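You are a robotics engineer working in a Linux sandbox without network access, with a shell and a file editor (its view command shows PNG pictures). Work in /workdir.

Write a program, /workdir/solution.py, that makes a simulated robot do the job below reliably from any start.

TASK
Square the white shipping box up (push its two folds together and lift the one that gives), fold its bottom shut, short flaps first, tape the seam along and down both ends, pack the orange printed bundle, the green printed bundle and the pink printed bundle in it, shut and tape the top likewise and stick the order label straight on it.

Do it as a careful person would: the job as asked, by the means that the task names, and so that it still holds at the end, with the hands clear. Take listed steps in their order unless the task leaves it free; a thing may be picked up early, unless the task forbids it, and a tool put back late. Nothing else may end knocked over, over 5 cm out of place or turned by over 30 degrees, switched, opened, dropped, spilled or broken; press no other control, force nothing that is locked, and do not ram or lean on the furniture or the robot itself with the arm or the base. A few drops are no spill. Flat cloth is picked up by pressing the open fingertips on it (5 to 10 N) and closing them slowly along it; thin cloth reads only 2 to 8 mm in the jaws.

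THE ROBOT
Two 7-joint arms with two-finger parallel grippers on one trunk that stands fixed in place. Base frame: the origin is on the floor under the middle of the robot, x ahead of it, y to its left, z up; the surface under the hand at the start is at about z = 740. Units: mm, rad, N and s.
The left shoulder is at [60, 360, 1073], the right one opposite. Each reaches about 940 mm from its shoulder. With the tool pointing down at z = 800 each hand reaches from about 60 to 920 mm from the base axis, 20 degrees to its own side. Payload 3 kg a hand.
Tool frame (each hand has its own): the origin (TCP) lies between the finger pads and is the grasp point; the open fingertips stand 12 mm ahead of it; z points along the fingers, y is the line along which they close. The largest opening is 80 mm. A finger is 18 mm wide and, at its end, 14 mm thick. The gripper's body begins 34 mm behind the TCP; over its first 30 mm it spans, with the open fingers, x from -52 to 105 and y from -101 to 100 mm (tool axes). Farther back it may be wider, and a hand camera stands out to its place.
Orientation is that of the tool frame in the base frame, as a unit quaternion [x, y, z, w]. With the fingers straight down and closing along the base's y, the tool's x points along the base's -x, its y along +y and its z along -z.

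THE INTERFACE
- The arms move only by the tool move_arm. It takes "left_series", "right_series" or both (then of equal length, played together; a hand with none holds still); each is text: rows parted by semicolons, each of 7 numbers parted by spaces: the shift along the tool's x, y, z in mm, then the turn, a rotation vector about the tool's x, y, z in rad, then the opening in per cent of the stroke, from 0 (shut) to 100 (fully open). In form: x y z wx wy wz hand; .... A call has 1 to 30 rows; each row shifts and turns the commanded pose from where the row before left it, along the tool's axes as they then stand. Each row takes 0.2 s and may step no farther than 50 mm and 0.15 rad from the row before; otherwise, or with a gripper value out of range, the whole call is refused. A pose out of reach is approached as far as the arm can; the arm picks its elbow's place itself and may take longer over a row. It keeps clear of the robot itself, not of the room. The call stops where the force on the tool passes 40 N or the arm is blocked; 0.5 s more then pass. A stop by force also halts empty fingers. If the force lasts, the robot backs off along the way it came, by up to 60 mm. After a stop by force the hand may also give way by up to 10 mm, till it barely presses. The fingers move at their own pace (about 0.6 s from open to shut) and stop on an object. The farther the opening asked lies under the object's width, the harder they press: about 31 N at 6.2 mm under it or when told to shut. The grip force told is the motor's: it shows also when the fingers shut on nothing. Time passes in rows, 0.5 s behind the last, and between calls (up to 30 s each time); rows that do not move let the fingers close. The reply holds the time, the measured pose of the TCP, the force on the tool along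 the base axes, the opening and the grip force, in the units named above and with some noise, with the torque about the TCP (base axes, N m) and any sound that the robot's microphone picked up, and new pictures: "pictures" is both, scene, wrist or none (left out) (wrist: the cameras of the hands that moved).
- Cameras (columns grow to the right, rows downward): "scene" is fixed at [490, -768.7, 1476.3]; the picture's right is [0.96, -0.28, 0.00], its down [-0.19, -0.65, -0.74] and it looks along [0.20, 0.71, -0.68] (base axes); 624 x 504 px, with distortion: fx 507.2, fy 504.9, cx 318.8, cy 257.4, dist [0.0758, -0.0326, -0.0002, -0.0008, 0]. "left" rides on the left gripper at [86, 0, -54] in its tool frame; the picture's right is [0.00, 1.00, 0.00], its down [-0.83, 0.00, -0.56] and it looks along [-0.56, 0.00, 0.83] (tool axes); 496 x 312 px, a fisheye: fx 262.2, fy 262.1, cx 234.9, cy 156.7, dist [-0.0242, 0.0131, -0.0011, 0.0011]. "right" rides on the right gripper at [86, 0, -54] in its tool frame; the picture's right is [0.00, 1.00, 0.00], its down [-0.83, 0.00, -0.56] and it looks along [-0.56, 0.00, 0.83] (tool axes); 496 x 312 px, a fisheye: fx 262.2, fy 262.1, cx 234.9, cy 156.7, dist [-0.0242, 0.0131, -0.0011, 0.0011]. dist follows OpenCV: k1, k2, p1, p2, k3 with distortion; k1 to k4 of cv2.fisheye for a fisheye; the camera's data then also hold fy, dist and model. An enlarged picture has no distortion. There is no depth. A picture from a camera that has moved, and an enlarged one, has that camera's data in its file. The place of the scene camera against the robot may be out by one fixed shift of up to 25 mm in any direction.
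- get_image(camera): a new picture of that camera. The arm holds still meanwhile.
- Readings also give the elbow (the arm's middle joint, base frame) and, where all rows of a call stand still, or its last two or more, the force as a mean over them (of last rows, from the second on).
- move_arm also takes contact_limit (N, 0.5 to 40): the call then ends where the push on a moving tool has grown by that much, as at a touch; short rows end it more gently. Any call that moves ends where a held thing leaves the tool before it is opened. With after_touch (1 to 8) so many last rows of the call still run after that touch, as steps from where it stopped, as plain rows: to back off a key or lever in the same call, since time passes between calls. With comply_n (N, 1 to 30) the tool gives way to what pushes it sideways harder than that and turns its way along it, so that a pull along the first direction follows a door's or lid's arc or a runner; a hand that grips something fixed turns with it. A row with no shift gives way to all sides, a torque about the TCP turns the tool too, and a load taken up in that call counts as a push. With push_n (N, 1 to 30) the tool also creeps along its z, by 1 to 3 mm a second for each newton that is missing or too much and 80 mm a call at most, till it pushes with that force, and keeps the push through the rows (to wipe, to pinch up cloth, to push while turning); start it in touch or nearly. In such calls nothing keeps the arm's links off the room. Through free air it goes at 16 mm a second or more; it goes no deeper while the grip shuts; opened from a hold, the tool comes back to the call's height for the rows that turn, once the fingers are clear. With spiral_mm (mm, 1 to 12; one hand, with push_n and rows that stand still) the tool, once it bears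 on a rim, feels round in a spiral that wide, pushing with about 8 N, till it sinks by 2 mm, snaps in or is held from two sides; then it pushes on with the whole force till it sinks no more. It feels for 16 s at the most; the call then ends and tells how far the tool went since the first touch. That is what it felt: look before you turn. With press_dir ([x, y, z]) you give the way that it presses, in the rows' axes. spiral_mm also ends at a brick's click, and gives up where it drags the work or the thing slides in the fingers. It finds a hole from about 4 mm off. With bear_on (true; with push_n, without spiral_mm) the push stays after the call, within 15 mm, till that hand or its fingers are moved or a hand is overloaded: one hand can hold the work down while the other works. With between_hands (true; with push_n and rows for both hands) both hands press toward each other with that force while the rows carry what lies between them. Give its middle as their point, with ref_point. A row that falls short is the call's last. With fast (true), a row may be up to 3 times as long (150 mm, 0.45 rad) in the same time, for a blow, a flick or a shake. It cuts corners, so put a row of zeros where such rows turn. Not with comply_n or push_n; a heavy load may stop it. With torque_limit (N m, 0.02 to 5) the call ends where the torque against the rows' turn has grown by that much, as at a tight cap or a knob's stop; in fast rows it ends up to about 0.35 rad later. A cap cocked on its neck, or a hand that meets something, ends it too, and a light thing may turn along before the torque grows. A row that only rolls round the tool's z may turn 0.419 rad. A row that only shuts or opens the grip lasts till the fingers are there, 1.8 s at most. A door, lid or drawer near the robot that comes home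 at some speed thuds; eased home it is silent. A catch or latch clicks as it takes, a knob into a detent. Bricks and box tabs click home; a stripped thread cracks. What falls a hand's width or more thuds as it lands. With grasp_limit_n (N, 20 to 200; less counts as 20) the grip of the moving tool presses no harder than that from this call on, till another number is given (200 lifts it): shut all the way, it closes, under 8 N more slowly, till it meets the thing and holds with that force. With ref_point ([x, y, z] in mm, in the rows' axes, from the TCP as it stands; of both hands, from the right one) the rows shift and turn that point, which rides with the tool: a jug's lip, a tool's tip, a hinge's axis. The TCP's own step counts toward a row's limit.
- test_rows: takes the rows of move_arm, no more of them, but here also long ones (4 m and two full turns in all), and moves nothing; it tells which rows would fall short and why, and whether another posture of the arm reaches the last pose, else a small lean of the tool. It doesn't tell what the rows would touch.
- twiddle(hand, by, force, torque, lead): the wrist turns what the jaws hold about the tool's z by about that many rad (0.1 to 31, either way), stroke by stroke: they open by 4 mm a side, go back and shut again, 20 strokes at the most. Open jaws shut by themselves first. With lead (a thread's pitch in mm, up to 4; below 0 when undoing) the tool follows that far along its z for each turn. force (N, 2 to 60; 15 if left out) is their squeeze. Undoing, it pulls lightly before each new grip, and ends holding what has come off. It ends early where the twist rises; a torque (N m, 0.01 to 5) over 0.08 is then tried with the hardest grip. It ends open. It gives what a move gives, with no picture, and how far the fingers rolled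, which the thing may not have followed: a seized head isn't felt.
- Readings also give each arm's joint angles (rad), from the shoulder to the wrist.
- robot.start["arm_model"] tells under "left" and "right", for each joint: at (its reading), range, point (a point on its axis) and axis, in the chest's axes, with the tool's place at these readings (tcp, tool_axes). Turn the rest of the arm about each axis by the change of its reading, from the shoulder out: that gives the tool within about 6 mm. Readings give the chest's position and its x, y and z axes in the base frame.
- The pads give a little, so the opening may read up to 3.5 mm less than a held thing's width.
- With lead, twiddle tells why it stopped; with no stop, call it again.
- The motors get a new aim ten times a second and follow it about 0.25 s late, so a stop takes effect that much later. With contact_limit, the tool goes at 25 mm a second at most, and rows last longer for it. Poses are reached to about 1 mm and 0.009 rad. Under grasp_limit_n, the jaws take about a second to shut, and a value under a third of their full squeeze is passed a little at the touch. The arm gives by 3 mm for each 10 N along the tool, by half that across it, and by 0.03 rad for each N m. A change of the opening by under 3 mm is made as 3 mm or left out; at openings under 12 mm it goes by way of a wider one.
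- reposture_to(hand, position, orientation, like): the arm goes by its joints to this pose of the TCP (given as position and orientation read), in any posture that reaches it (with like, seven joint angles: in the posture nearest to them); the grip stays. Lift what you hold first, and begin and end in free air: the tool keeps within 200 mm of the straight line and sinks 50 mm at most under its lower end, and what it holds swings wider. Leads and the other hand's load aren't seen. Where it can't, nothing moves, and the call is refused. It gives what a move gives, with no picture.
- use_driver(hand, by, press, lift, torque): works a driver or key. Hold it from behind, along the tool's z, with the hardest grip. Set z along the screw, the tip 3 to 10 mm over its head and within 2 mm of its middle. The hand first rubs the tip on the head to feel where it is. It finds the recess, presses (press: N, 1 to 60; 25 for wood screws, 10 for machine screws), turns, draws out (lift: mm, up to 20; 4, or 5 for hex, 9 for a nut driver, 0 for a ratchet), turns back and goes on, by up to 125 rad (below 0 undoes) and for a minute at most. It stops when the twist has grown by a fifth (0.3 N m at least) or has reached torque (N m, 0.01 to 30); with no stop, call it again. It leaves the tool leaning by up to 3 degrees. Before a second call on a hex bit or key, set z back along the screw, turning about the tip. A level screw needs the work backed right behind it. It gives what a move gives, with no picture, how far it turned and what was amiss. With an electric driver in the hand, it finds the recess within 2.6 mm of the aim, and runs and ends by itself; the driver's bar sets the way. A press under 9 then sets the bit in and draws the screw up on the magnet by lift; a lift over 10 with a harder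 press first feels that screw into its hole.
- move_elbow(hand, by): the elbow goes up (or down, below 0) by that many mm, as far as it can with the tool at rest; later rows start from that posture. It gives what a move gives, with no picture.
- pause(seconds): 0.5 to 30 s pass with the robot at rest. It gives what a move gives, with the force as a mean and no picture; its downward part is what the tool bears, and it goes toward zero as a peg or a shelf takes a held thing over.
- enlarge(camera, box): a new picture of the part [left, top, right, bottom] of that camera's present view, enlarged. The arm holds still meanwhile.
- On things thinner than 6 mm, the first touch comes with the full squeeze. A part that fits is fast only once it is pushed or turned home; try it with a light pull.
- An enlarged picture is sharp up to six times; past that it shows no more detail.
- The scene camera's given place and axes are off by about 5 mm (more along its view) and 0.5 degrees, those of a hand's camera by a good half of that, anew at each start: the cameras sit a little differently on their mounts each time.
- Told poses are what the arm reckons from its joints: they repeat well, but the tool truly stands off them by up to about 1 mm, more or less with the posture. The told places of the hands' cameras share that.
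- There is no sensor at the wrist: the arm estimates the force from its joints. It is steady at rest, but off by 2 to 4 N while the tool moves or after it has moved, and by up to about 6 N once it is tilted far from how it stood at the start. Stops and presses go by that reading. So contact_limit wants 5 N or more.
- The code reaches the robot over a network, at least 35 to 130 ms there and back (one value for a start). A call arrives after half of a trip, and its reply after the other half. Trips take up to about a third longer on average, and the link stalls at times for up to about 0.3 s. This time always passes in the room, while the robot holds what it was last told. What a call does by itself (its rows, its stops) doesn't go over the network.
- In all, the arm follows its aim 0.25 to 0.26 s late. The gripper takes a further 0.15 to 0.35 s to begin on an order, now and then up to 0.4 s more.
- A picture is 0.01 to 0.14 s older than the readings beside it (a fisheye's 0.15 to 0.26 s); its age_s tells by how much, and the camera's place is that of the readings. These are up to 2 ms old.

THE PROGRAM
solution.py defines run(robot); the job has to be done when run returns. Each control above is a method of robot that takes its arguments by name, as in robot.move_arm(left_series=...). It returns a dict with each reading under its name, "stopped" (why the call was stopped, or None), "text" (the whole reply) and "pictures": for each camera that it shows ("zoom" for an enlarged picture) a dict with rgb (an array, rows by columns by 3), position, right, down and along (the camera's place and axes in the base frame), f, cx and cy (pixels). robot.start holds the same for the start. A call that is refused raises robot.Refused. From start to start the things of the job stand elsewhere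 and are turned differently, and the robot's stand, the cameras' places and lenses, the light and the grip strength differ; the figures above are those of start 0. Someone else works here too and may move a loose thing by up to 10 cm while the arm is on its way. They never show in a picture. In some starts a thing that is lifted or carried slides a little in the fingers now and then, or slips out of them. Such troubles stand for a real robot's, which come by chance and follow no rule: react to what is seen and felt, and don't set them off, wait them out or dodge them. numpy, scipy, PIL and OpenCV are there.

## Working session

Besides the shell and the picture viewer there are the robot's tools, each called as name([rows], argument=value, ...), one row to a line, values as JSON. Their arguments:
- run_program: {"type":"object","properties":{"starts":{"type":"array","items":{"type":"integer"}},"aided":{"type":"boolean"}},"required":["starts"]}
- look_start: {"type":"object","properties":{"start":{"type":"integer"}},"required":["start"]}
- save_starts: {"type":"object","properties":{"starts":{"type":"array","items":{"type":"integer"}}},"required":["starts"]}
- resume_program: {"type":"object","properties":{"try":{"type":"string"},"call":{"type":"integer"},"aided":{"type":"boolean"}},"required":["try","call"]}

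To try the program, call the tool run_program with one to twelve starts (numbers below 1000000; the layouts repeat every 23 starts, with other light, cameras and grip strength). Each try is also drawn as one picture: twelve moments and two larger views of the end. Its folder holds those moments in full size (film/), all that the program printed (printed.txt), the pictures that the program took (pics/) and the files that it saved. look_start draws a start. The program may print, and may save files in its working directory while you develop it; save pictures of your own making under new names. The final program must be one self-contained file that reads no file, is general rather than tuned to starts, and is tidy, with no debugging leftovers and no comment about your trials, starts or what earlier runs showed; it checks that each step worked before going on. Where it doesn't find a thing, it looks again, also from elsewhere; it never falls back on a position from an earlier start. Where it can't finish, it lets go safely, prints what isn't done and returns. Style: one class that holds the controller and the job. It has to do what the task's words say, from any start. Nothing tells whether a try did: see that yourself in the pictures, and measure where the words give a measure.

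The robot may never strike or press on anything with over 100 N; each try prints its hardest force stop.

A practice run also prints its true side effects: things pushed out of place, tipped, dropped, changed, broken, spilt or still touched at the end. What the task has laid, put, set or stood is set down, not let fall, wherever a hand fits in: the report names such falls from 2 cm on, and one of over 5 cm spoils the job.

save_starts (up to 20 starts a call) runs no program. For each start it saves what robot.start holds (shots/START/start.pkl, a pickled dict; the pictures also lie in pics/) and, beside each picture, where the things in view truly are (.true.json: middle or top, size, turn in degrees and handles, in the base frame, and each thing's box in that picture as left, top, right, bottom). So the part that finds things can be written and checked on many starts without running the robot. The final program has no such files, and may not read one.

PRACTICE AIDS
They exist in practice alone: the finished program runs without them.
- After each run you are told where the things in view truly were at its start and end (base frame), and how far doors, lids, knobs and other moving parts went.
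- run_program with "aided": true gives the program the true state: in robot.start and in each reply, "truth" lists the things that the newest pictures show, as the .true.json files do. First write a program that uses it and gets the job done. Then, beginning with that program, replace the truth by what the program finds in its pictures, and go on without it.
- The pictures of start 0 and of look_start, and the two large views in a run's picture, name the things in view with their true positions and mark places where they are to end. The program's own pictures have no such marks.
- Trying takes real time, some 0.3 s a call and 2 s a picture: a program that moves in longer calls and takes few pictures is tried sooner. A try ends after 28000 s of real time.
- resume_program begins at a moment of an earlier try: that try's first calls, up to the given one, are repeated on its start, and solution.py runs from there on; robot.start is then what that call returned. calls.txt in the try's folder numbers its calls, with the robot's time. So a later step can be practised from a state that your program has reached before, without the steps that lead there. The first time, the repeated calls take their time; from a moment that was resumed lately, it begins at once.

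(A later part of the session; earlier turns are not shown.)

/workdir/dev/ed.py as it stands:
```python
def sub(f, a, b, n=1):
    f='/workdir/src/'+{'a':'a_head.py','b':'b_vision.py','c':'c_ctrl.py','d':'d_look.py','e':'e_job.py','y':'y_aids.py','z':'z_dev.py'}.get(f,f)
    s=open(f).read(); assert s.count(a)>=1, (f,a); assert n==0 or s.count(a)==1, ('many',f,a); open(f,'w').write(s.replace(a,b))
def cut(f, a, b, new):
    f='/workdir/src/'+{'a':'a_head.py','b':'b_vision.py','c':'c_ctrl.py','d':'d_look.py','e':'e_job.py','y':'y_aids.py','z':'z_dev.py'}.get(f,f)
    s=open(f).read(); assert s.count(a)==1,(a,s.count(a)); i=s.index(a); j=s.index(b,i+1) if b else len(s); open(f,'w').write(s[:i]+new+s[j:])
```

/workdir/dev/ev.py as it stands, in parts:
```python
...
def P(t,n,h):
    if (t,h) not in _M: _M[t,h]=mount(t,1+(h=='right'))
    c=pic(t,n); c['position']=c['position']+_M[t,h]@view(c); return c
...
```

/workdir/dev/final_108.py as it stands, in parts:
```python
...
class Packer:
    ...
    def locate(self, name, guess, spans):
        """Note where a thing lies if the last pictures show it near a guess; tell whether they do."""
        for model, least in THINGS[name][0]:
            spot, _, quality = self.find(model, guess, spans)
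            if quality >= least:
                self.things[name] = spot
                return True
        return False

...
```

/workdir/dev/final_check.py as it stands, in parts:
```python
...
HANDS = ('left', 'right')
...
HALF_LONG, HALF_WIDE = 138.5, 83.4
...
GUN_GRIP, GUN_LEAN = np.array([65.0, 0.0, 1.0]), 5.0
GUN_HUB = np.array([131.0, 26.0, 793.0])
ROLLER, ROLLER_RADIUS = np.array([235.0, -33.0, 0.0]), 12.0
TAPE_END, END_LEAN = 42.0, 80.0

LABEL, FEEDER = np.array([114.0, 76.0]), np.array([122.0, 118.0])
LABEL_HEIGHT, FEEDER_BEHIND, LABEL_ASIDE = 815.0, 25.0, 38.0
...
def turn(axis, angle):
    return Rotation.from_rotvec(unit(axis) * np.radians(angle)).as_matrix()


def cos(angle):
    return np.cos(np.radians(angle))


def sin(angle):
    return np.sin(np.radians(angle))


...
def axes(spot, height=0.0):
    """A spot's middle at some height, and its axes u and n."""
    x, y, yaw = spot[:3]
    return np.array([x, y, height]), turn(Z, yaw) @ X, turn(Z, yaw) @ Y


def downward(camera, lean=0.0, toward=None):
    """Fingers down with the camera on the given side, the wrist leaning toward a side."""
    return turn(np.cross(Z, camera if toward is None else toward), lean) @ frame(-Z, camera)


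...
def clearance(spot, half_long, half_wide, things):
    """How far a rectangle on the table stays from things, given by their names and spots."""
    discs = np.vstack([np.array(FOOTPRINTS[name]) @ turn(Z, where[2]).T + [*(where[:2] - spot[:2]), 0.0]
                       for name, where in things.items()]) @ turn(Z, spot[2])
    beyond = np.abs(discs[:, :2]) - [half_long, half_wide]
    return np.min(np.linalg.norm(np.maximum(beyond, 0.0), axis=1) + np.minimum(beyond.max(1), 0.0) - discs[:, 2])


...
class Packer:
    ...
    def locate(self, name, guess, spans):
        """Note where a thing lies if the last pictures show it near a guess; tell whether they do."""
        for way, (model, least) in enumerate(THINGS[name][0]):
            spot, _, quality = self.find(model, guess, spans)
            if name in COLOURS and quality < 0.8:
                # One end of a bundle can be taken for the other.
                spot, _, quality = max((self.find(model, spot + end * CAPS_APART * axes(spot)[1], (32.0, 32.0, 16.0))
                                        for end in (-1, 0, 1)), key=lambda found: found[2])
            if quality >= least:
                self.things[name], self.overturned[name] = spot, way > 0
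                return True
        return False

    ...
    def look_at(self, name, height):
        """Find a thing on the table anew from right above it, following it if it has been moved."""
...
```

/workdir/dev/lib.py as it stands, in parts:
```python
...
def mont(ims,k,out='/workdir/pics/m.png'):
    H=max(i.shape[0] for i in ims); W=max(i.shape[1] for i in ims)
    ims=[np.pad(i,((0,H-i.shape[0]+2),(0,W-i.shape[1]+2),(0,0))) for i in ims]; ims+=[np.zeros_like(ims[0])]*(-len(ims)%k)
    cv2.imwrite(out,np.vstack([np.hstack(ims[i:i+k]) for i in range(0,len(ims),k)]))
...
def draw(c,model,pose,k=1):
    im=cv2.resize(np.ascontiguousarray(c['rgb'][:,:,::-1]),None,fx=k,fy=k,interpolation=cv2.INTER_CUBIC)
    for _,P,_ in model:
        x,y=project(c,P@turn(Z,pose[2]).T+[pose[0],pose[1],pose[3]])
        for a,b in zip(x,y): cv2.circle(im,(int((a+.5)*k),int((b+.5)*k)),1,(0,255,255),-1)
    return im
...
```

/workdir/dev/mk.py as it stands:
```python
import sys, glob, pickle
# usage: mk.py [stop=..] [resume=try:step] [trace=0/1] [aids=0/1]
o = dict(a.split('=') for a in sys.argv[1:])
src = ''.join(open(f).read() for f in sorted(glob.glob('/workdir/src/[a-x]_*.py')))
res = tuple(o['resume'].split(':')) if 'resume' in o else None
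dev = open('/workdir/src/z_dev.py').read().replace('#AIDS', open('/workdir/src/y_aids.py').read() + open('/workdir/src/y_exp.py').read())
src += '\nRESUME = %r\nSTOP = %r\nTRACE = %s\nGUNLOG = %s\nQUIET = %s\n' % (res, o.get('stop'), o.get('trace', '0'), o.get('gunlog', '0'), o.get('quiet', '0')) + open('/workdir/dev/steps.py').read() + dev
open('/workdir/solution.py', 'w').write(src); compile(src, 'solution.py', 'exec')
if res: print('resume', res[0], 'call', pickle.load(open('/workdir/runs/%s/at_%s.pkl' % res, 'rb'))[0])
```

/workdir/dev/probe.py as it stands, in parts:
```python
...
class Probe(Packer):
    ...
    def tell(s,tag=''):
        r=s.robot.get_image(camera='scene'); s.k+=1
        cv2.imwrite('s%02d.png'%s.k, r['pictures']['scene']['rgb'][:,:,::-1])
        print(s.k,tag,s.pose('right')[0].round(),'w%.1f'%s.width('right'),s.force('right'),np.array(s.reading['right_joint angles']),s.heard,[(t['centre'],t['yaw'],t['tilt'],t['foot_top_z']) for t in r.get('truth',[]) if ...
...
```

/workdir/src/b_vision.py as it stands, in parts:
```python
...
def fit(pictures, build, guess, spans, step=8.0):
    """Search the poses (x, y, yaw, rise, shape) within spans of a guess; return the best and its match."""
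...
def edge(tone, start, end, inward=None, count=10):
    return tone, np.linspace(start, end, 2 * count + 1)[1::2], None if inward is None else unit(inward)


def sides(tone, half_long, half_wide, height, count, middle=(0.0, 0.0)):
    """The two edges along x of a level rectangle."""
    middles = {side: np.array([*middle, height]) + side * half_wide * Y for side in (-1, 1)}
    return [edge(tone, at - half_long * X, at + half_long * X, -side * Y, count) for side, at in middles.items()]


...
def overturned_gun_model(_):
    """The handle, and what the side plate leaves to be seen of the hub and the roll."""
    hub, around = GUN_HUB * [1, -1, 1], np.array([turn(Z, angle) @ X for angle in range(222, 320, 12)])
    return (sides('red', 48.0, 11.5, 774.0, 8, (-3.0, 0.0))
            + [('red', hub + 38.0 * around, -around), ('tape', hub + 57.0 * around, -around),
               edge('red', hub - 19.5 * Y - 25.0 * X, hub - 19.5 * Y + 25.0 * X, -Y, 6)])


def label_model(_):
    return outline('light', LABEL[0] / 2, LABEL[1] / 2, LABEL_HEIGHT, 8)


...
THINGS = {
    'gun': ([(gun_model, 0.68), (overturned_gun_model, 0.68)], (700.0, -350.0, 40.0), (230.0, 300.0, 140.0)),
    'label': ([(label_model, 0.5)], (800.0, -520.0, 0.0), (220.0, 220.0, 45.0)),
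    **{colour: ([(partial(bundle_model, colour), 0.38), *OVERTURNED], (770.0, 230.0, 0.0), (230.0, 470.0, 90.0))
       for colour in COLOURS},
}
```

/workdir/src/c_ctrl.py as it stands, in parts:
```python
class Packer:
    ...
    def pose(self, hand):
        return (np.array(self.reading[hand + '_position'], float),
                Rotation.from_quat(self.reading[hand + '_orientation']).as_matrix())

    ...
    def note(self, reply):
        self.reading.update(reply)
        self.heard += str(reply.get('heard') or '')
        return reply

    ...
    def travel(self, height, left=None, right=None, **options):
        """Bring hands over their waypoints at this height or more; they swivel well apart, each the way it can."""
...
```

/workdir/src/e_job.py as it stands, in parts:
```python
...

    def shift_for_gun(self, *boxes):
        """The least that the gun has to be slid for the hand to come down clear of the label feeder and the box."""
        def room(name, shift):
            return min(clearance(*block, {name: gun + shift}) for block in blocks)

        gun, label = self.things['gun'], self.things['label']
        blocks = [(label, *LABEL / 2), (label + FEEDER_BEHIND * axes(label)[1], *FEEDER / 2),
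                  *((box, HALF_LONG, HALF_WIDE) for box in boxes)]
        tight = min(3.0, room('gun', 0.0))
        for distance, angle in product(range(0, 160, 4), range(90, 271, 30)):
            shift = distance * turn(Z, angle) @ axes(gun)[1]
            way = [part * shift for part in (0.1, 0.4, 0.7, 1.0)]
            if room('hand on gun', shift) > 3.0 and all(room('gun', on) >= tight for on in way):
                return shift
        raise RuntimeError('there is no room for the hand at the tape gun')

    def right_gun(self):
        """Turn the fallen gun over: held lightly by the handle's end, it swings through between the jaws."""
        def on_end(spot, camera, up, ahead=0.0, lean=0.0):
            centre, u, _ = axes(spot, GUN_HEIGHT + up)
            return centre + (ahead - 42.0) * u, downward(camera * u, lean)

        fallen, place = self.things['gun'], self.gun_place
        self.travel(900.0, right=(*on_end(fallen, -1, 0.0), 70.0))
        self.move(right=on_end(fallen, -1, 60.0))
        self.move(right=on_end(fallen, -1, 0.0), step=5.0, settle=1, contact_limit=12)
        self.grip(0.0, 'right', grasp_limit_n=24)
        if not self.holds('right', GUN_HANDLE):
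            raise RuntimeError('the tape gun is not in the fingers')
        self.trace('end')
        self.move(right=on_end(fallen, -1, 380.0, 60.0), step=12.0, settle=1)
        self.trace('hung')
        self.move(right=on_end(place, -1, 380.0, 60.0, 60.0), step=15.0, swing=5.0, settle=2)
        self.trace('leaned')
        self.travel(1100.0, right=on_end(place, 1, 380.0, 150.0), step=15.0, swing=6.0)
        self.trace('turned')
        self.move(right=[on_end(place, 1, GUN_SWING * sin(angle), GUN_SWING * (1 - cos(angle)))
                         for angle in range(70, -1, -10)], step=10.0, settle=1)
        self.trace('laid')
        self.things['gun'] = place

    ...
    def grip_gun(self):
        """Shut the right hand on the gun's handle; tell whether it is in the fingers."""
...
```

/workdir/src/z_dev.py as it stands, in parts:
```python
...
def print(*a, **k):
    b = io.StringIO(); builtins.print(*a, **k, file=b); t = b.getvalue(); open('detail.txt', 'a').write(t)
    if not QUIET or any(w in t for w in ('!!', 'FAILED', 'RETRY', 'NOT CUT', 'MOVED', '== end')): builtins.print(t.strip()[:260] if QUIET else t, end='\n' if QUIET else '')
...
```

View /workdir/pics/m.png

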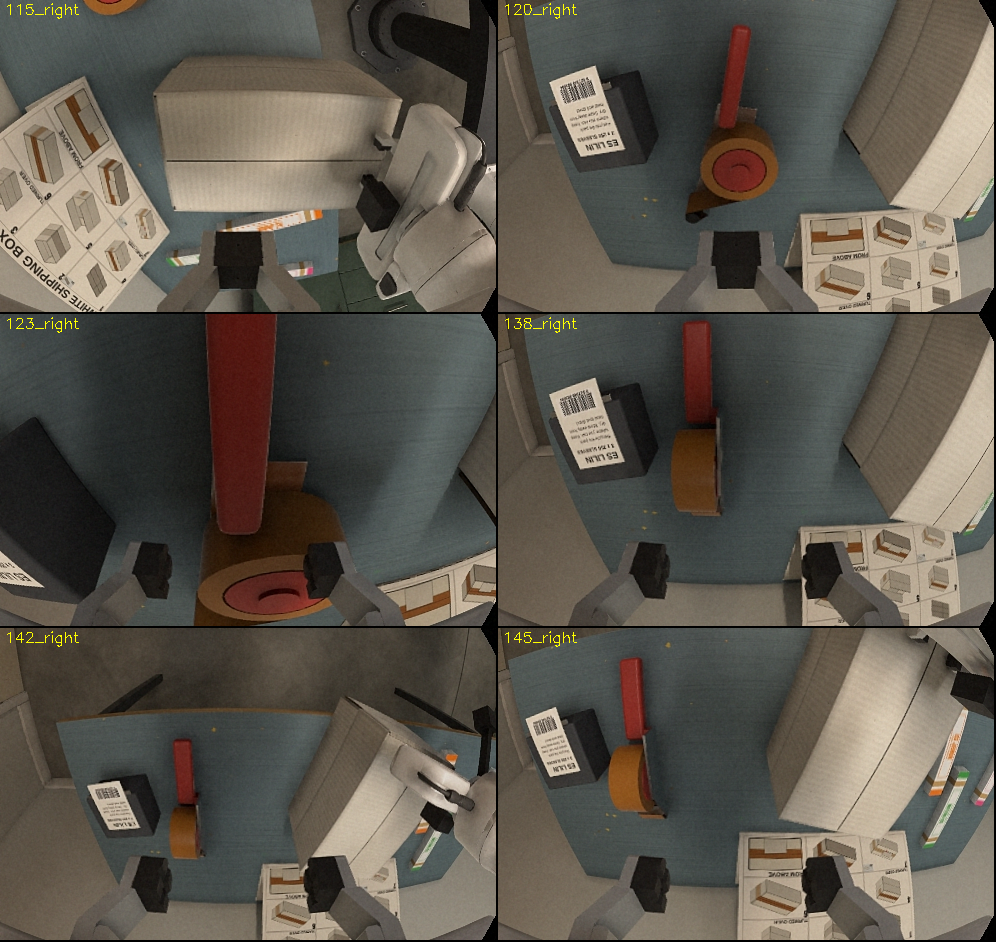

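```bash
cd /workdir; cat dev/ev.py; cat dev/probe.py; cat dev/p1.py; cat dev/show.py; ls runs/118_start83/pics | grep png | tail -20 | tr '\n' ' '; sed -n 168,215p solution.py
```

```text
from lib import *
import os
def mount(t,n):
    c=pic(t,n); R=np.array([c['right'],c['down'],c['along']]).T@np.array([[0,1,0],[-.826,0,-.5636],[-.5636,0,.826]])
    return calib(c,c['position']-R@[86,0,-54],R,79.9)[0]
_M={}
def metas(t):
    out=[]
    for f in sorted(glob.glob('/workdir/runs/%s/pics/*.json'%t)):
        b=os.path.basename(f)
        if 'true' in b or 'scene' in b: continue
        c=json.load(open(f)); R=np.array([c['right'],c['down'],c['along']]).T@np.array([[0,1,0],[-.826,0,-.5636],[-.5636,0,.826]])
        out.append((int(b[:3]),b[4:-5],np.array(c['position'])-R@[86,0,-54],R))
    return out
def P(t,n,h):
    if (t,h) not in _M: _M[t,h]=mount(t,1+(h=='right'))
    c=pic(t,n); c['position']=c['position']+_M[t,h]@view(c); return c
def tries(*pre): return [os.path.basename(t) for p in pre for t in sorted(glob.glob('/workdir/runs/%s_*'%p))]
import sys
body=open(sys.argv[1]).read()
import subprocess; subprocess.run(['python3','/workdir/dev/final.py','/workdir/dev/final_check.py'],stdout=subprocess.DEVNULL,cwd='/workdir')
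src=open('/workdir/dev/final_check.py').read()
src=src[:src.index('def run(robot):')]
open('/workdir/solution.py','w').write(src+'''
np.set_printoptions(precision=1, suppress=True, linewidth=200)
class Probe(Packer):
    k=0
    def tell(s,tag=''):
        r=s.robot.get_image(camera='scene'); s.k+=1
        cv2.imwrite('s%02d.png'%s.k, r['pictures']['scene']['rgb'][:,:,::-1])
        print(s.k,tag,s.pose('right')[0].round(),'w%.1f'%s.width('right'),s.force('right'),np.array(s.reading['right_joint angles']),s.heard,[(t['centre'],t['yaw'],t['tilt'],t['foot_top_z']) for t in r.get('truth',[]) if 'gun' in t['name']]); s.heard=''
'''+body)
class Q(Probe):
    def move(s,*a,**k):
        r=super().move(*a,**k)
        if s.watch: s.tell('%.0fN'%s.reading['right_gripper_force'])
        return r
def run(robot):
    p=Q(robot); p.watch=False; p.note(robot.pause(seconds=0.5)); p.aim={h:p.pose(h) for h in HANDS}; p.opening={'left':60.,'right':70.}
    p.things={'gun':np.array([646.6,-433,73.7]),'label':np.array([823,-465,0.])}; p.gun_place=np.array([673.4,-314,2.5]); p.box=np.array([683,-30,-15.])
    p.watch=True
    p.right_gun(); p.grip(70.0,'right',grasp_limit_n=200)
    p.watch=False
    print(p.grip_gun(), p.things['gun'], p.reading['right_gripper_force']); p.tell()
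import sys, cv2, glob, numpy as np
t=sys.argv[1]; ims=[]
for n in sys.argv[3:]:
    f=sorted(glob.glob('/workdir/runs/%s/pics/%s*.png'%(t,n)) or glob.glob('/workdir/runs/%s/film/%s*.png'%(t,n.lstrip('f'))))[0]
    im=cv2.imread(f); im=cv2.resize(im,None,fx=312/im.shape[0],fy=312/im.shape[0]); cv2.putText(im,f.split('/')[-1][:-4],(4,14),0,.5,(0,255,255),1); ims.append(im)
k=int(sys.argv[2]); H=max(i.shape[0] for i in ims); W=max(i.shape[1] for i in ims)
ims=[np.pad(i,((0,H-i.shape[0]+2),(0,W-i.shape[1]+2),(0,0))) for i in ims]; ims+=[np.zeros_like(ims[0])]*(-len(ims)%k)
cv2.imwrite('/workdir/pics/m.png',np.vstack([np.hstack(ims[i:i+k]) for i in range(0,len(ims),k)]))
121_right.png 124_right.png 134_scene.png 145_left.png 146_right.png 158_right.png 164_right.png 168_right.png 170_right.png 172_right.png 181_left.png 182_right.png 194_right.png 199_right.png 204_right.png 206_right.png 208_right.png 217_left.png 218_right.png 219_scene.png 

def view(picture):
    """A camera's axes, as rows."""
    return np.array([picture['right'], picture['down'], picture['along']])


def project(picture, points):
    """The columns and rows at which a hand's fisheye sees points."""
    x, y, z = np.moveaxis(np.float32(points - picture['position']) @ np.float32(view(picture)).T, -1, 0)
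    radius = np.hypot(x, y) + np.float32(1e-6)
    angle = np.arctan2(radius, z)
    scale = angle * np.polyval(np.float32([*picture['dist'][3::-1], 1.0]), angle * angle) / radius
    return picture['f'] * x * scale + picture['cx'], picture['fy'] * y * scale + picture['cy']


def tones(rgb):
    """Maps of a picture's brightness and colours, scaled so that 1 is a clear difference."""
    red, green, blue = np.log(cv2.GaussianBlur(rgb.astype(np.float32), (0, 0), 0.6) + 8.0).transpose(2, 0, 1)
    hues = {'tape': np.minimum(red - green, green - blue),
            'orange': np.minimum(red - green, green - blue) - 0.12,
            'green': green - np.maximum(red, blue),
            'pink': np.minimum(red - green, 3.0 * (blue - green) + 0.1),
            'red': red - green - np.abs(green - blue)}
    return {'light': red / 0.25, 'warm': (red - blue) / 0.2,
            'plain': cv2.erode(np.minimum(0.35 - np.ptp([red, green, blue], axis=0), 0.0), np.ones((3, 3))) / 0.1,
            'rim': cv2.morphologyEx(red - blue, cv2.MORPH_TOPHAT, np.ones((7, 7))) / 0.09 - 0.45,
            **{hue: np.maximum(level - 0.1, 0.0) / 0.2 for hue, level in hues.items()}}


def white_balance(rgb):
    """The gains that give the brightest things in view, which are of white card, its slightly warm colour."""
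    pixels = rgb[rgb.max(2) < 250].astype(float)
    brightness = pixels.sum(1)
    gains = CARD_COLOUR / (np.median(pixels[brightness >= np.percentile(brightness, 88)], 0) + 8.0)
    return gains / gains[1]


def sample(picture, tone, points, spread=0):
    """A tone at points (rows, columns, 3), its peaks widened by spread pixels; NaN out of view."""
    maps = picture['tones']
    if spread and (tone, spread) not in maps:
        widened = cv2.dilate(maps[tone], np.ones((2 * spread - 1,) * 2))
        maps[tone, spread] = cv2.GaussianBlur(widened, (0, 0), spread / 2)
    columns, rows = project(picture, points)
    return cv2.remap(maps[tone, spread] if spread else maps[tone], columns.astype(np.float32), rows.astype(np.float32),
                     cv2.INTER_LINEAR, borderMode=cv2.BORDER_CONSTANT, borderValue=np.nan)
```

```bash
cd /workdir; python3 dev/show.py 118_start83 2 124 134 164 168 170 219; cat runs/118_start83/printed.txt | tail; ls runs/118_start83 runs/129_start226/pics/*138*; cat dev/lib.py; cat dev/mkstate.py | head -40
```

```text
!! call 112 stopped in row 7 (right hand): the held thing left the tool; the commanded pose is now the measured one []
!! thud at 112
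RETRY bottom stopped in row 7 (right hand): the held thing left the tool; the commanded pose is now the measured one;
RETRY bottom not found: gun;
RETRY bottom not found: gun;
FAILED not found: gun [('<lambda>', 1726), ('seal', 1416)]
runs/129_start226/pics/138_right.json
runs/129_start226/pics/138_right.png

runs/118_start83:
at_carry.pkl
at_open.pkl
at_short.pkl
at_survey.pkl
at_tape1.pkl
at_tip.pkl
calls.txt
detail.txt
film
film.png
log.txt
pics
printed.txt
s28_failed.png
solution.py
v01_calibrate.pkl
v02_calibrate.pkl
v03_survey.pkl
v04_search.pkl
v05_box.pkl
v06_box.pkl
v07_box.pkl
v08_box.pkl
v09_box.pkl
v10_box.pkl
v11_held_flaps.pkl
v12_look_at.pkl
v13_look_at.pkl
v14_sees_gun_below.pkl
v15_box.pkl
v16_held_flaps.pkl
v17_look_at.pkl
v18_search.pkl
v19_search.pkl
v20_search.pkl
v21_box.pkl
v22_held_flaps.pkl
v23_look_at.pkl
v24_search.pkl
v25_search.pkl
v26_search.pkl
v27_box.pkl
import glob, pickle, json, time, sys
src=''.join(open(f).read() for f in sorted(glob.glob('/workdir/src/[a-x]_*.py')))
exec(compile(src,'src','exec'))
np.set_printoptions(precision=2, suppress=True, linewidth=200)
def shot(i):
    s=pickle.load(open(f'/workdir/shots/{i}/start.pkl','rb')); T={}
    for cam in ('scene','left','right'):
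        j=json.load(open(f'/workdir/shots/{i}/pics/000_{cam}.true.json'))
        for t in (j if isinstance(j,list) else j['things']): T[t['name']]=t
    return s,T
def ortho(c, spot, z, hu, hn, k=2., tone=None):
    o,u,n=axes(spot,z)
    a=np.arange(-hu,hu,1/k); b=np.arange(hn,-hn,-1/k)
    P=o+a[None,:,None]*u+b[:,None,None]*n
    x,y=project(c,P)
    return cv2.remap(c['rgb'] if tone is None else c['tones'][tone],x.astype(np.float32),y.astype(np.float32),cv2.INTER_CUBIC)
def load(f): return pickle.load(open(sorted(glob.glob('/workdir/runs/'+f))[0],'rb'))
def ticks(im,k=2.):
    im=np.ascontiguousarray(im[:,:,::-1]); h,w=im.shape[:2]
    for a in range(-300,301,10):
        L=12 if a%50==0 else 5
        cv2.line(im,(int(w/2+a*k),0),(int(w/2+a*k),L),(0,255,255),1); cv2.line(im,(0,int(h/2+a*k)),(L,int(h/2+a*k)),(0,255,255),1)
    cv2.drawMarker(im,(w//2,h//2),(0,255,255),cv2.MARKER_CROSS,8)
    return im
def mont(ims,k,out='/workdir/pics/m.png'):
    H=max(i.shape[0] for i in ims); W=max(i.shape[1] for i in ims)
    ims=[np.pad(i,((0,H-i.shape[0]+2),(0,W-i.shape[1]+2),(0,0))) for i in ims]; ims+=[np.zeros_like(ims[0])]*(-len(ims)%k)
    cv2.imwrite(out,np.vstack([np.hstack(ims[i:i+k]) for i in range(0,len(ims),k)]))
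def prep(c, off=None):
    c=dict(c); c['tones']=tones(c['rgb']); c['position']=np.array(c['position'],float)
    if off is not None: c['position']=c['position']+np.array([c['right'],c['down'],c['along']]).T@off
    return c
def calib(c, p, R, w):
    c=prep(c); yaw=bearing(-R[:,0])
    pose,q=fit([c],lambda _:pads_model(w),[p[0],p[1],yaw,p[2],0],[10,10,0,10,0],2.0)
    d=p-pose[[0,1,3]]
    return np.array([c['right'],c['down'],c['along']])@d,q
def calibs(s):
    return {h:calib(s['pictures'][h],np.array(s[h+'_position']),Rotation.from_quat(s[h+'_orientation']).as_matrix(),s[h+'_width']) for h in HANDS}
def draw(c,model,pose,k=1):
    im=cv2.resize(np.ascontiguousarray(c['rgb'][:,:,::-1]),None,fx=k,fy=k,interpolation=cv2.INTER_CUBIC)
    for _,P,_ in model:
        x,y=project(c,P@turn(Z,pose[2]).T+[pose[0],pose[1],pose[3]])
        for a,b in zip(x,y): cv2.circle(im,(int((a+.5)*k),int((b+.5)*k)),1,(0,255,255),-1)
    return im
def truths(T):
    o={}
    for c in COLOURS:
        t=T.get(c+' printed bundle')
        if t: o[c]=np.array([*t['centre'][:2],t['yaw']])
    t=T.get('red tape gun')
    if t: o['gun']=np.array([*t['handles'][0][:2],t['yaw']])
    t=T.get('order label')
    if t: o['label']=np.array([*t['centre'][:2],t['yaw']+90])
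    t=T.get('white shipping box inside')
    if t: c, u, n = axes([*t['top'][:2], t['yaw']]); o['flat']=np.array([*(c + 80 * u + 40 * n)[:2], t['yaw']])
    return o
def builder(k): return {'gun':gun_model,'label':label_model,'flat':flat_model}.get(k, lambda _:bundle_model(k,768.,0))
def err(p,t): e=p[:3]-t[:3]; e[2]=(e[2]+90)%180-90; return e
_C={}
def cal(i):
    if i not in _C: _C[i]=calibs(shot(i)[0])
    return _C[i]
def pic(t, n):
    f=sorted(glob.glob('/workdir/runs/%s/pics/%03d_*.png'%(t,n)))[0]; c=json.load(open(f[:-4]+'.json'))
    c={k:np.array(v) if isinstance(v,list) else v for k,v in c.items()}; c['rgb']=cv2.imread(f)[:,:,::-1].copy(); return prep(c)
from lib import *
def mkstate(t, step, call, **state):
    mounts={}
    for h,n in ('left',1),('right',2):
        c=pic(t,n); R=np.array([c['right'],c['down'],c['along']]).T@np.array([[0,1,0],[-.826,0,-.5636],[-.5636,0,.826]])
        mounts[h]=calib(c,c['position']-R@[86,0,-54],R,79.9)[0]
    print(mounts)
    pickle.dump((call,dict(mounts=mounts,**state)),open('/workdir/runs/%s/at_%s.pkl'%(t,step),'wb'))
```

View /workdir/pics/m.png

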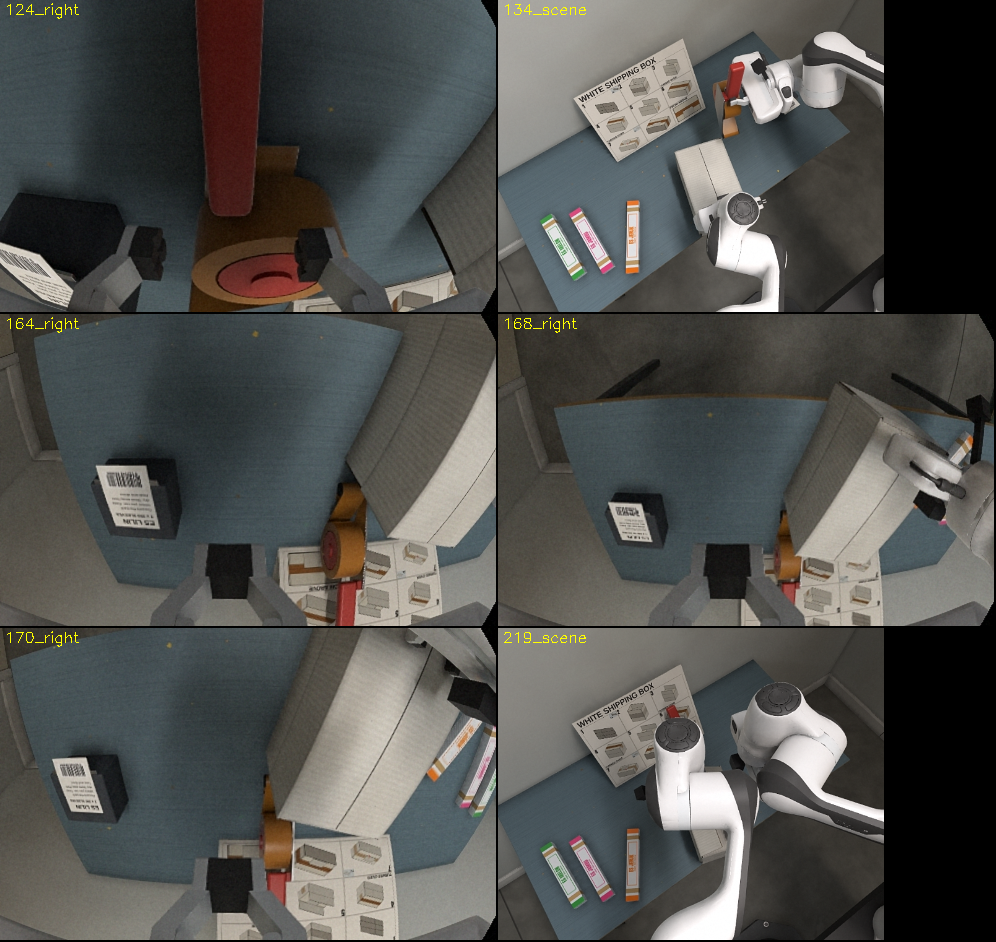

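```bash
cd /workdir; for d in runs/1[01][0-9]_*; do if grep -q "held thing left" $d/printed.txt 2>/dev/null; then echo "$d: $(grep -h 'held thing left' $d/printed.txt | grep '!!' | cut -c1-45 | tr '\n' ';') $(tail -1 $d/printed.txt | cut -c1-60)"; fi; done; ls -d runs/1[01][0-9]_* | wc -l; for d in runs/12[059]_*; do echo -n "$(basename $d):$(wc -l < $d/calls.txt) "; done
```

```text
runs/106_start45: !! call 207 stopped in row 4 (left hand): the;!! call 230 stopped in row 10 (left hand): th; == end 434 {'left': (0.8, 'j4', 433), 'right': (0.81, 'j4', 
runs/106_start48: !! call 210 stopped in row 9 (left hand): the; == end 417 {'left': (0.81, 'j4', 417), 'right': (0.81, 'j4',
runs/106_start50: !! call 191 stopped in row 4 (left hand): the;!! call 260 stopped in row 7 (left hand): the;!! call 338 stopped in row 23 (right hand): t; == end 468 {'left': (0.8, 'j4', 467), 'right': (0.81, 'j4', 
runs/116_start72:  far -8 0.00 0.91 rrr; crept -0.37 6.80; rr; ; == splay 327
runs/118_start73: !! call 195 stopped in row 5 (left hand): the; == end 424 {'left': (0.81, 'j4', 424), 'right': (0.81, 'j4',
runs/118_start75: !! call 221 stopped in row 1 (left hand): the; == end 445 {'left': (0.81, 'j4', 445), 'right': (0.81, 'j4',
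runs/118_start83: !! call 112 stopped in row 7 (right hand): th; FAILED not found: gun [('<lambda>', 1726), ('seal', 1416)]
runs/119_start85: !! call 244 stopped in row 10 (left hand): th; == end 426 {'left': (0.8, 'j4', 425), 'right': (0.81, 'j4', 
runs/119_start86: !! call 223 stopped in row 10 (left hand): th; == end 431 {'left': (0.81, 'j4', 431), 'right': (0.81, 'j4',
runs/119_start88: !! call 237 stopped in row 5 (left hand): the;!! call 261 stopped in row 18 (left hand): th; == end 455 {'left': (0.8, 'j4', 454), 'right': (0.81, 'j4', 
runs/119_start91: !! call 210 stopped in row 6 (left hand): the; == end 418 {'left': (0.8, 'j4', 417), 'right': (0.8, 'j4', 4
80
120_start200:400 120_start201:404 120_start202:393 120_start203:394 120_start204:441 120_start205:399 120_start206:394 120_start207:403 120_start208:402 120_start209:251 125_start210:425 125_start211:440 125_start212:401 125_start213:229 125_start214:401 125_start215:425 125_start216:405 125_start217:411 125_start218:404 125_start219:411 129_start220:409 129_start221:442 129_start222:407 129_start223:411 129_start224:420 129_start225:400 129_start226:202 129_start227:404 129_start228:405 129_start229:402 
```

```bash
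cd /workdir; grep -n "overturned" solution.py; sed -n 129,167p solution.py; cat dev/ed.py; cat dev/final.py; sed -n 1008,1027p solution.py
```

```text
381:def overturned_model(width, height, _):
401:def overturned_gun_model(_):
442:OVERTURNED = [(partial(overturned_model, width, TABLE + height), 0.55) for width, height in SECTIONS]
444:    'gun': ([(gun_model, 0.68), (overturned_gun_model, 0.68)], (700.0, -350.0, 40.0), (230.0, 300.0, 140.0)),
464:        self.overturned = {}
667:                self.things[name], self.overturned[name] = spot, way > 0
783:        return not self.overturned['gun'] and np.all(np.abs(self.things['gun'] - self.gun_place) < [12.0, 12.0, 6.0])
808:        """The colours of the end caps that the last pictures show in the box, and 'plain' for an overturned bundle."""
815:            model = partial(overturned_model, width, FLOOR + layers * height)
1197:            if self.overturned['gun']:
def stretch(hand, waypoint):
    """How far the wrist is from the shoulder."""
    return np.linalg.norm(waypoint[0] - WRIST * waypoint[1][:, 2] - SHOULDER[hand])


def clearance(spot, half_long, half_wide, things):
    """How far a rectangle on the table stays from things, given by their names and spots."""
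    discs = np.vstack([np.array(FOOTPRINTS[name]) @ turn(Z, where[2]).T + [*(where[:2] - spot[:2]), 0.0]
                       for name, where in things.items()]) @ turn(Z, spot[2])
    beyond = np.abs(discs[:, :2]) - [half_long, half_wide]
    return np.min(np.linalg.norm(np.maximum(beyond, 0.0), axis=1) + np.minimum(beyond.max(1), 0.0) - discs[:, 2])


def hand_clearance(waypoint, things):
    """How far the gripper's body and its camera stay from tall things, with the fingers about down."""
    place, rotation = waypoint[:2]
    return min(clearance([*(place + rotation @ middle)[:2], bearing(rotation[:, 0])],
                         half_x, half_y * np.hypot(*rotation[:2, 1]), things) for middle, half_x, half_y in HAND_PARTS)


def reaching(hand, place, rotation):
    """A pose, leaned about its fingertips toward the shoulder as far as the arm needs to get there."""
    tip = place + TIP * rotation[:, 2]
    for lean in range(25):
        leaned = turn(np.cross(Z, SHOULDER[hand] - tip), lean) @ rotation
        if stretch(hand, (tip - TIP * leaned[:, 2], leaned)) < REACH + 6.0:
            break
    return tip - TIP * leaned[:, 2], leaned


def last_joint(hand, waypoint):
    """About where the last joint stands with the fingers down; it runs from -209 to 119."""
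    angle = bearing(-waypoint[1][:, 0]) - bearing(waypoint[0] - SHOULDER[hand])
    return (SIDE[hand] * angle + 225.0) % 360.0 - 225.0


# ---------------------------------------------------------------- finding things
# A model is a list of features (tone, points, inward) in a thing's own axes. With
# inward given, the tone steps up across the points; with None, it is high at them.
def sub(f, a, b, n=1):
    f='/workdir/src/'+{'a':'a_head.py','b':'b_vision.py','c':'c_ctrl.py','d':'d_look.py','e':'e_job.py','y':'y_aids.py','z':'z_dev.py'}.get(f,f)
    s=open(f).read(); assert s.count(a)>=1, (f,a); assert n==0 or s.count(a)==1, ('many',f,a); open(f,'w').write(s.replace(a,b))
def cut(f, a, b, new):
    f='/workdir/src/'+{'a':'a_head.py','b':'b_vision.py','c':'c_ctrl.py','d':'d_look.py','e':'e_job.py','y':'y_aids.py','z':'z_dev.py'}.get(f,f)
    s=open(f).read(); assert s.count(a)==1,(a,s.count(a)); i=s.index(a); j=s.index(b,i+1) if b else len(s); open(f,'w').write(s[:i]+new+s[j:])
import glob, re, sys
src = ''.join(open(f).read().rstrip('\n') + '\n\n' + '\n' * ('c_' in f[-9:-6] and 0) for f in sorted(glob.glob('/workdir/src/[a-x]_*.py')))
lines = [l for l in src.split('\n') if not re.match(r'\s*self\.(trace|log|log_\w+)\(', l)]
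src = '\n'.join(lines).rstrip('\n') + '\n\n\ndef run(robot):\n    Packer(robot).work()\n'
src = re.sub(r'\n{3,}(    [#@d])', r'\n\n\1', src)
src = re.sub(r'\n{2,}(class |def |# ------)', r'\n\n\n\1', src)
compile(src, 'solution.py', 'exec'); assert 'self.log' not in src and 'self.trace' not in src
open(sys.argv[1] if len(sys.argv) > 1 else '/workdir/solution.py', 'w').write(src); print(len(src.split('\n')), 'lines')
        self.both(on_flap, [(22, 0), (20, 60), (10, 150)], step=12.0)

    def place_for_box(self):
        """Where the right arm can tape both ends, and the hands and the spread flaps have room."""
        def cost(spot):
            crowding = (max(0.0, 18.0 - clearance(spot, HALF_LONG, HALF_WIDE, self.things))
                        + max(0.0, 10.0 - clearance(spot, LONG / 2, HALF_WIDE + FLAP, {'gun': gun}))
                        + max(0.0, self.things['gun'][1] + 243.0 - spot[1]))
            return (sum(self.grasp_for(colour, self.things[colour], spot)[0] for colour in COLOURS)
                    + 8 * crowding + abs(spot[1] + 70.0) / 5)

        def turned(x, y):
            arm = [x, y] - SHOULDER['right'][:2]
            return np.array([x, y, bearing(arm) - 41.0 - max(0.0, np.linalg.norm(arm) - 690.0) / 6])

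        gun = self.things['gun'] + self.shift_for_gun()
        ahead = np.clip(655.0, self.table_edge + 110.0, self.table_edge + 130.0)
        return min((turned(ahead, aside) for aside in np.arange(-140.0, 41.0, 10.0)), key=cost)

    def carry_box(self):
```

```bash
cd /workdir/dev; cat > t1.py <<'E'
from ev import *
t='129_start226'
def on_edge(_):
    rim = np.array([[127.0 + 57.0 * cos(a), 0.0, 799.0 + 57.0 * sin(a)] for a in range(40, 150, 12)])
    return sides('red', 48.0, 15.0, 768.0, 10, (-3.0, 0.0)) + [('tape', rim + 24.0 * s * Y, -s * Y) for s in (-1, 1)]
ims=[]
for n in 120,138,142,145,147,175:
    c=P(t,n,'right')
    out=[]
    for m in gun_model, overturned_gun_model, on_edge:
        p,q=fit([c],m,[680,-380,0,0,0],[136,136,140,0,0]); out.append('%s %.2f'%(p[:3].round(1),q))
    print(n,out); ims.append(draw(c,on_edge(0),p,1))
mont(ims,2)
E
python3 t1.py
```

```text
120 ['[ 703.4 -350.4   -8.5] 1.00', '[ 705.  -338.4    9.5] 0.42', '[ 704.6 -348.   -14.2] 0.46']
138 ['[ 697.6 -398.6   -0.6] 0.34', '[ 714.4 -390.    14.4] 0.33', '[ 674.  -394.6   -0.4] 0.93']
142 ['[ 659.6 -388.    -2.7] 0.30', '[ 716.8 -394.4   14.2] 0.37', '[ 672.4 -394.4   -0.5] 0.88']
145 ['[ 696.  -383.6   -2.1] 0.32', '[ 714.  -400.4   10.4] 0.32', '[ 673.2 -391.    -1.2] 0.65']
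147 ['[ 671.6 -398.    -8.5] 0.28', '[ 665.6 -392.6    7.6] 0.29', '[ 671.4 -397.6   -0.7] 0.89']
175 ['[ 693.4 -400.4   -0.3] 0.35', '[ 716.6 -390.4   14.2] 0.34', '[ 676.4 -394.6   -0.7] 0.92']
```

View /workdir/pics/m.png

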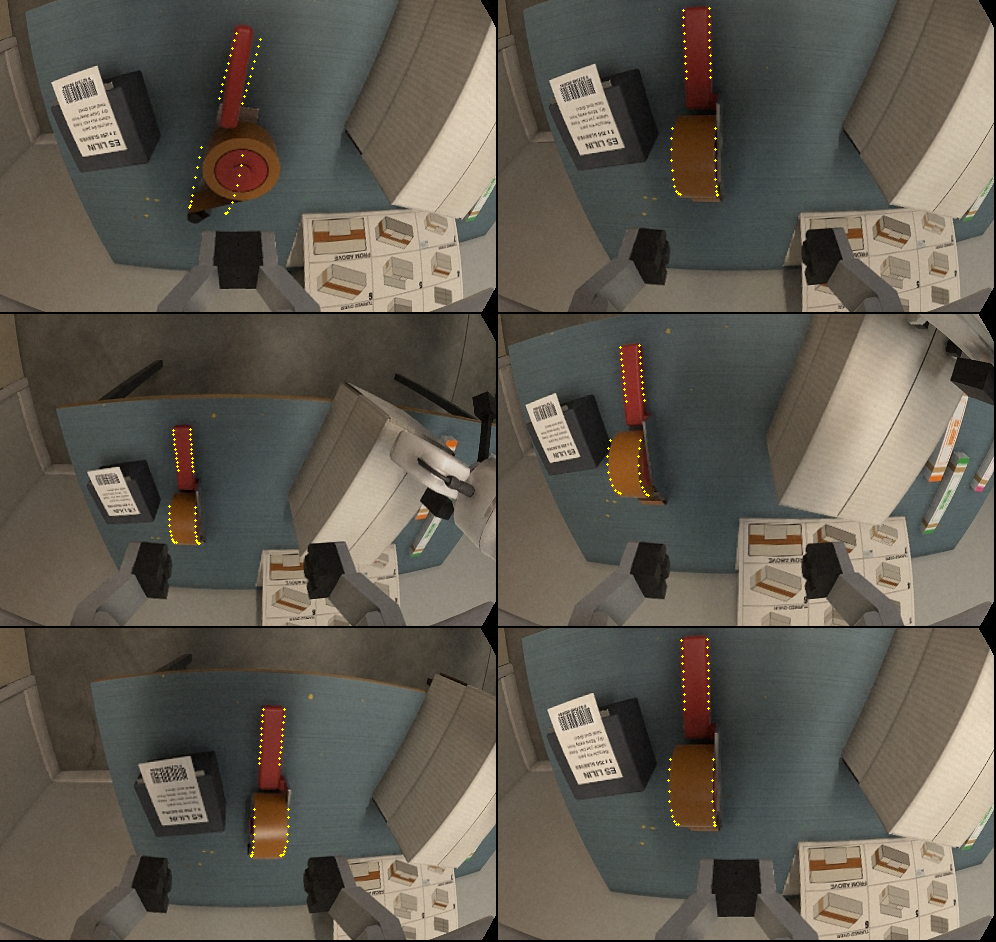

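```bash
cd /workdir/dev; cp -r ../src ../src_bak_1140; grep -n "self.overturned" ../src/*.py ../dev/mk.py; cat > tmp_e.py <<'E'
from ed import *
sub('a',"""GUN_HUB = np.array([131.0, 26.0, 793.0])
""","""GUN_HUB = np.array([131.0, 26.0, 793.0])
# The middle of the roll when the gun stands on its edge, and the roll's radius.
STANDING_ROLL, ROLL_RADIUS = np.array([127.0, 0.0, 799.0]), 57.0
""")
sub('b',"('tape', hub + 57.0 * around, -around),","('tape', hub + ROLL_RADIUS * around, -around),")
sub('b',"""def label_model(_):
    return""",'''def standing_gun_model(_):
    """The handle and the top of the roll, with the gun on its edge."""
    rim = np.array([STANDING_ROLL + ROLL_RADIUS * turn(Y, -angle) @ X for angle in range(40, 150, 12)])
    return (sides('red', 48.0, 15.0, 768.0, 10, (-3.0, 0.0))
            + [('tape', rim + 24.0 * side * Y, -side * Y) for side in (-1, 1)])


def label_model(_):
    return''')
sub('b',"""    'gun': ([(gun_model, 0.68), (overturned_gun_model, 0.68)], (700.0, -350.0, 40.0), (230.0, 300.0, 140.0)),
""","""    'gun': ([(gun_model, 0.68), (overturned_gun_model, 0.68), (standing_gun_model, 0.6)],
            (700.0, -350.0, 40.0), (230.0, 300.0, 140.0)),
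""")
sub('c',"self.overturned = {}","self.seen_as = {}")
sub('d',"for way, (model, least) in enumerate(THINGS[name][0]):","for model, least in THINGS[name][0]:")
sub('d',"self.things[name], self.overturned[name] = spot, way > 0","self.things[name], self.seen_as[name] = spot, model")
sub('d',"""        return not self.overturned['gun'] and np.all(np.abs(self.things['gun'] - self.gun_place) < [12.0, 12.0, 6.0])
""","""        off = np.abs(self.things['gun'] - self.gun_place)
        return self.seen_as['gun'] is gun_model and np.all(off < [12.0, 12.0, 6.0])
""")
cut('e','    def shift_for_gun(self, *boxes):','    def right_gun(self):','''    def room_for(self, footprint, spot, *boxes):
        """How far a footprint at a spot stays from the label, its feeder and the box."""
        label = self.things['label']
        blocks = [(label, *LABEL / 2), (label + FEEDER_BEHIND * axes(label)[1], *FEEDER / 2),
                  *((box, HALF_LONG, HALF_WIDE) for box in boxes)]
        return min(clearance(*block, {footprint: spot}) for block in blocks)

    def shift_for_gun(self, *boxes):
        """The least that the gun has to be slid for the hand to come down clear of the label feeder and the box."""
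        def room(footprint, shift):
            return self.room_for(footprint, gun + shift, *boxes)

        gun = self.things['gun']
        tight = min(3.0, room('gun', 0.0))
        for distance, angle in product(range(0, 160, 4), range(90, 271, 30)):
            shift = distance * turn(Z, angle) @ axes(gun)[1]
            way = [part * shift for part in (0.1, 0.4, 0.7, 1.0)]
            if room('hand on gun', shift) > 3.0 and all(room('gun', on) >= tight for on in way):
                return shift
        raise RuntimeError('there is no room for the hand at the tape gun')

    def tip_gun(self):
        """Push the gun over from its edge with the fingertips: onto its side plate if there is room on that side."""
        def by_roll(aside):
            return centre + STANDING_ROLL[0] * u + side * aside * n, downward(-u), 0.0

        gun = self.things['gun']
        centre, u, n = axes(gun, STANDING_ROLL[2] + ROLL_RADIUS - 10.0)
        side = max((1, -1), key=lambda each: min(0.0, self.room_for('gun', gun + 40.0 * each * n, self.box)))
        self.travel(930.0, right=by_roll(-55.0))
        self.move(right=by_roll(-55.0), step=5.0, settle=1, contact_limit=10)
        self.move(right=by_roll(20.0), step=4.0, settle=2, contact_limit=10)

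''')
sub('e',"""            if self.overturned['gun']:
                with suppress(RuntimeError):
                    self.right_gun()
""","""            if self.seen_as['gun'] is not gun_model:
                with suppress(RuntimeError):
                    {overturned_gun_model: self.right_gun, standing_gun_model: self.tip_gun}[self.seen_as['gun']]()
""")
E
python3 tmp_e.py; grep -n "overturned\[" ../src/*.py
cat > p1.py <<'E'
class Q(Probe):
    def move(s,*a,**k):
        r=super().move(*a,**k)
        if s.watch: s.tell()
        return r
def run(robot):
    p=Q(robot); p.watch=False; p.note(robot.pause(seconds=0.5)); p.aim={h:p.pose(h) for h in HANDS}; p.opening={'left':0.,'right':70.}
    p.things={'gun':np.array([703.4,-350.4,-8.5]),'label':np.array([737,-538,-15.])}; p.gun_place=p.things['gun']; p.box=np.array([690,-68,-16.])
    p.look_at('gun',1030.); print(p.things['gun'], p.seen_as['gun'].__name__)
    p.watch=True
    p.tip_gun()
    p.watch=False
    print(p.grip_gun(), p.things['gun'], p.reading['right_gripper_force']); p.tell()
E
python3 probe.py p1.py
```

```text
../src/c_ctrl.py:14:        self.overturned = {}
../src/d_look.py:34:                self.things[name], self.overturned[name] = spot, way > 0
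../src/d_look.py:155:        return not self.overturned['gun'] and np.all(np.abs(self.things['gun'] - self.gun_place) < [12.0, 12.0, 6.0])
../src/e_job.py:379:            if self.overturned['gun']:
```

resume_program(try="129_start226", call=113, aided=true)

```text
start 226: the program crashed; ended at 404 s after 39 calls; force stops 0; side effects: order box back bottom is still touched; order box front bottom is still touched; picture: runs/130_start226/film.png
truly, at the start (base frame, mm): white shipping box middle [682.0, -6.0, 742.0], turned -83.0 degrees; orange printed bundle middle [747.0, 210.0, 754.0], turned 3.0 degrees; white shipping box inside top [642.0, -11.0, 823.0], turned -83.0 degrees; green printed bundle middle [927.0, 296.0, 754.0], turned -178.0 degrees; pink printed bundle middle [785.0, 449.0, 754.0], turned -8.0 degrees; order label middle [737.0, -538.0, 815.0], turned -81.0 degrees; white shipping box back bottom flap middle [615.0, -175.0, 751.0], turned to 0.0 degrees (shut 90.0, open 0.0); white shipping box right bottom flap middle [625.0, -229.0, 745.0], turned to -0.0 degrees (shut 90.0, open 0.0); white shipping box left bottom flap middle [593.0, 39.0, 748.0], turned to 0.0 degrees (shut 90.0, open 0.0); white shipping box left wall middle [675.0, 49.0, 748.0], turned to 2.0 degrees (shut 90.0, open 0.0); white shipping box back wall middle [700.0, -165.0, 751.0], turned to 178.0 degrees (shut 90.0, open 0.0); white shipping box front bottom flap middle [596.0, -16.0, 742.0], turned to 0.0 degrees (shut 90.0, open 0.0); white shipping box right wall middle [707.0, -220.0, 745.0], turned to 2.0 degrees (shut 90.0, open 0.0); white shipping box left top flap middle [757.0, 59.0, 748.0], turned to 0.0 degrees (shut 90.0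, open 0.0)
truly, at the end (base frame, mm): white shipping box middle [668.0, -147.0, 866.0], turned -16.0 degrees; orange printed bundle middle [747.0, 210.0, 754.0], turned 3.0 degrees; white shipping box inside top [690.0, -69.0, 906.0], turned -16.0 degrees; green printed bundle middle [927.0, 296.0, 754.0], turned -178.0 degrees; pink printed bundle middle [785.0, 449.0, 754.0], turned -8.0 degrees; order label middle [737.0, -538.0, 815.0], turned -81.0 degrees; white shipping box left bottom flap middle [599.0, -44.0, 906.0], turned to 93.3 degrees (shut 90.0, open 0.0); white shipping box left wall middle [560.0, -32.0, 866.0], turned to 88.8 degrees (shut 90.0, open 0.0); red tape gun middle [740.0, -275.0, 786.0], turned 41.0 degrees; white shipping box front bottom flap middle [679.0, -109.0, 921.0], turned to 77.8 degrees (shut 90.0, open 0.0); white shipping box back bottom flap middle [705.0, -29.0, 920.0], turned to 79.5 degrees (shut 90.0, open 0.0); white shipping box front top flap middle [668.0, -147.0, 780.0], turned to 0.9 degrees (shut 90.0, open 0.0); white shipping box left top flap middle [560.0, -32.0, 784.0], turned to 0.0 degrees (shut 90.0, open 0.0); white shipping box back wall middle [715.0, 9.0, 866.0], turned to 91.2 degrees (shut 90.0, open 0.0); white shipping box back top flap middle [715.0, 9.0, 780.0], turned to 0.4 degrees (shut 90.0, open 0.0); label feeder middle [763.0, -534.0, 777.0], turned -81.0 degrees
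truly, parts that move: white shipping box back bottom flap turns from 90 (shut) to 0 (open) degrees: 0 at the start, 0 to 90.4 on the way, 79.5 at the end; white shipping box right bottom flap turns from 90 (shut) to 0 (open) degrees: -0 at the start, -0 to 151.5 on the way, 92.3 at the end; white shipping box left bottom flap turns from 90 (shut) to 0 (open) degrees: 0 at the start, 0 to 153.6 on the way, 93.3 at the end; white shipping box left wall turns from 90 (shut) to 0 (open) degrees: 2 at the start, 2 to 135 on the way, 88.8 at the end; white shipping box back wall turns from 90 (shut) to 0 (open) degrees: 178 at the start, 45 to 178 on the way, 91.2 at the end; white shipping box front bottom flap turns from 90 (shut) to 0 (open) degrees: 0 at the start, -0.2 to 90.5 on the way, 77.8 at the end; white shipping box right wall turns from 90 (shut) to 0 (open) degrees: 2 at the start, 2 to 135 on the way, 89.4 at the end; white shipping box left top flap turns from 90 (shut) to 0 (open) degrees: 0 at the start, 0 to 0 on the way, 0 at the end
[ 672.6 -395.    -0.6] standing_gun_model
1  [ 799. -451.  929.] w0.0 [ 1.3 -0.5 -1.5] [-0.1  0.8 -0.1  1.3  0.   1.1 -0.1]  [([777.0, -397.0, 786.0], 0.0, 90, [706.0, 865.0])]
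2  [ 798. -452.  846.] w0.0 [ 0.4 -0.3 -0.6] [-0.1  0.9 -0.1  1.3  0.   1.  -0.1]  [([777.0, -397.0, 786.0], 0.0, 90, [706.0, 865.0])]
3  [ 799. -377.  846.] w0.0 [ 0.8 -1.6 -0.4] [ 0.   0.9 -0.   1.3  0.   0.9 -0. ]  [([772.0, -343.0, 786.0], 19.0, 90, [706.0, 865.0])]
Traceback (most recent call last):
  File "solution.py", line 1732, in run
    print(p.grip_gun(), p.things['gun'], p.reading['right_gripper_force']); p.tell()
          ~~~~~~~~~~^^
  File "solution.py", line 1240, in grip_gun
    self.make_room_at_gun()
    ~~~~~~~~~~~~~~~~~~~~~^^
  File "solution.py", line 1236, in make_room_at_gun
    raise RuntimeError('the tape gun cannot be laid ready')
RuntimeError: the tape gun cannot be laid ready
```

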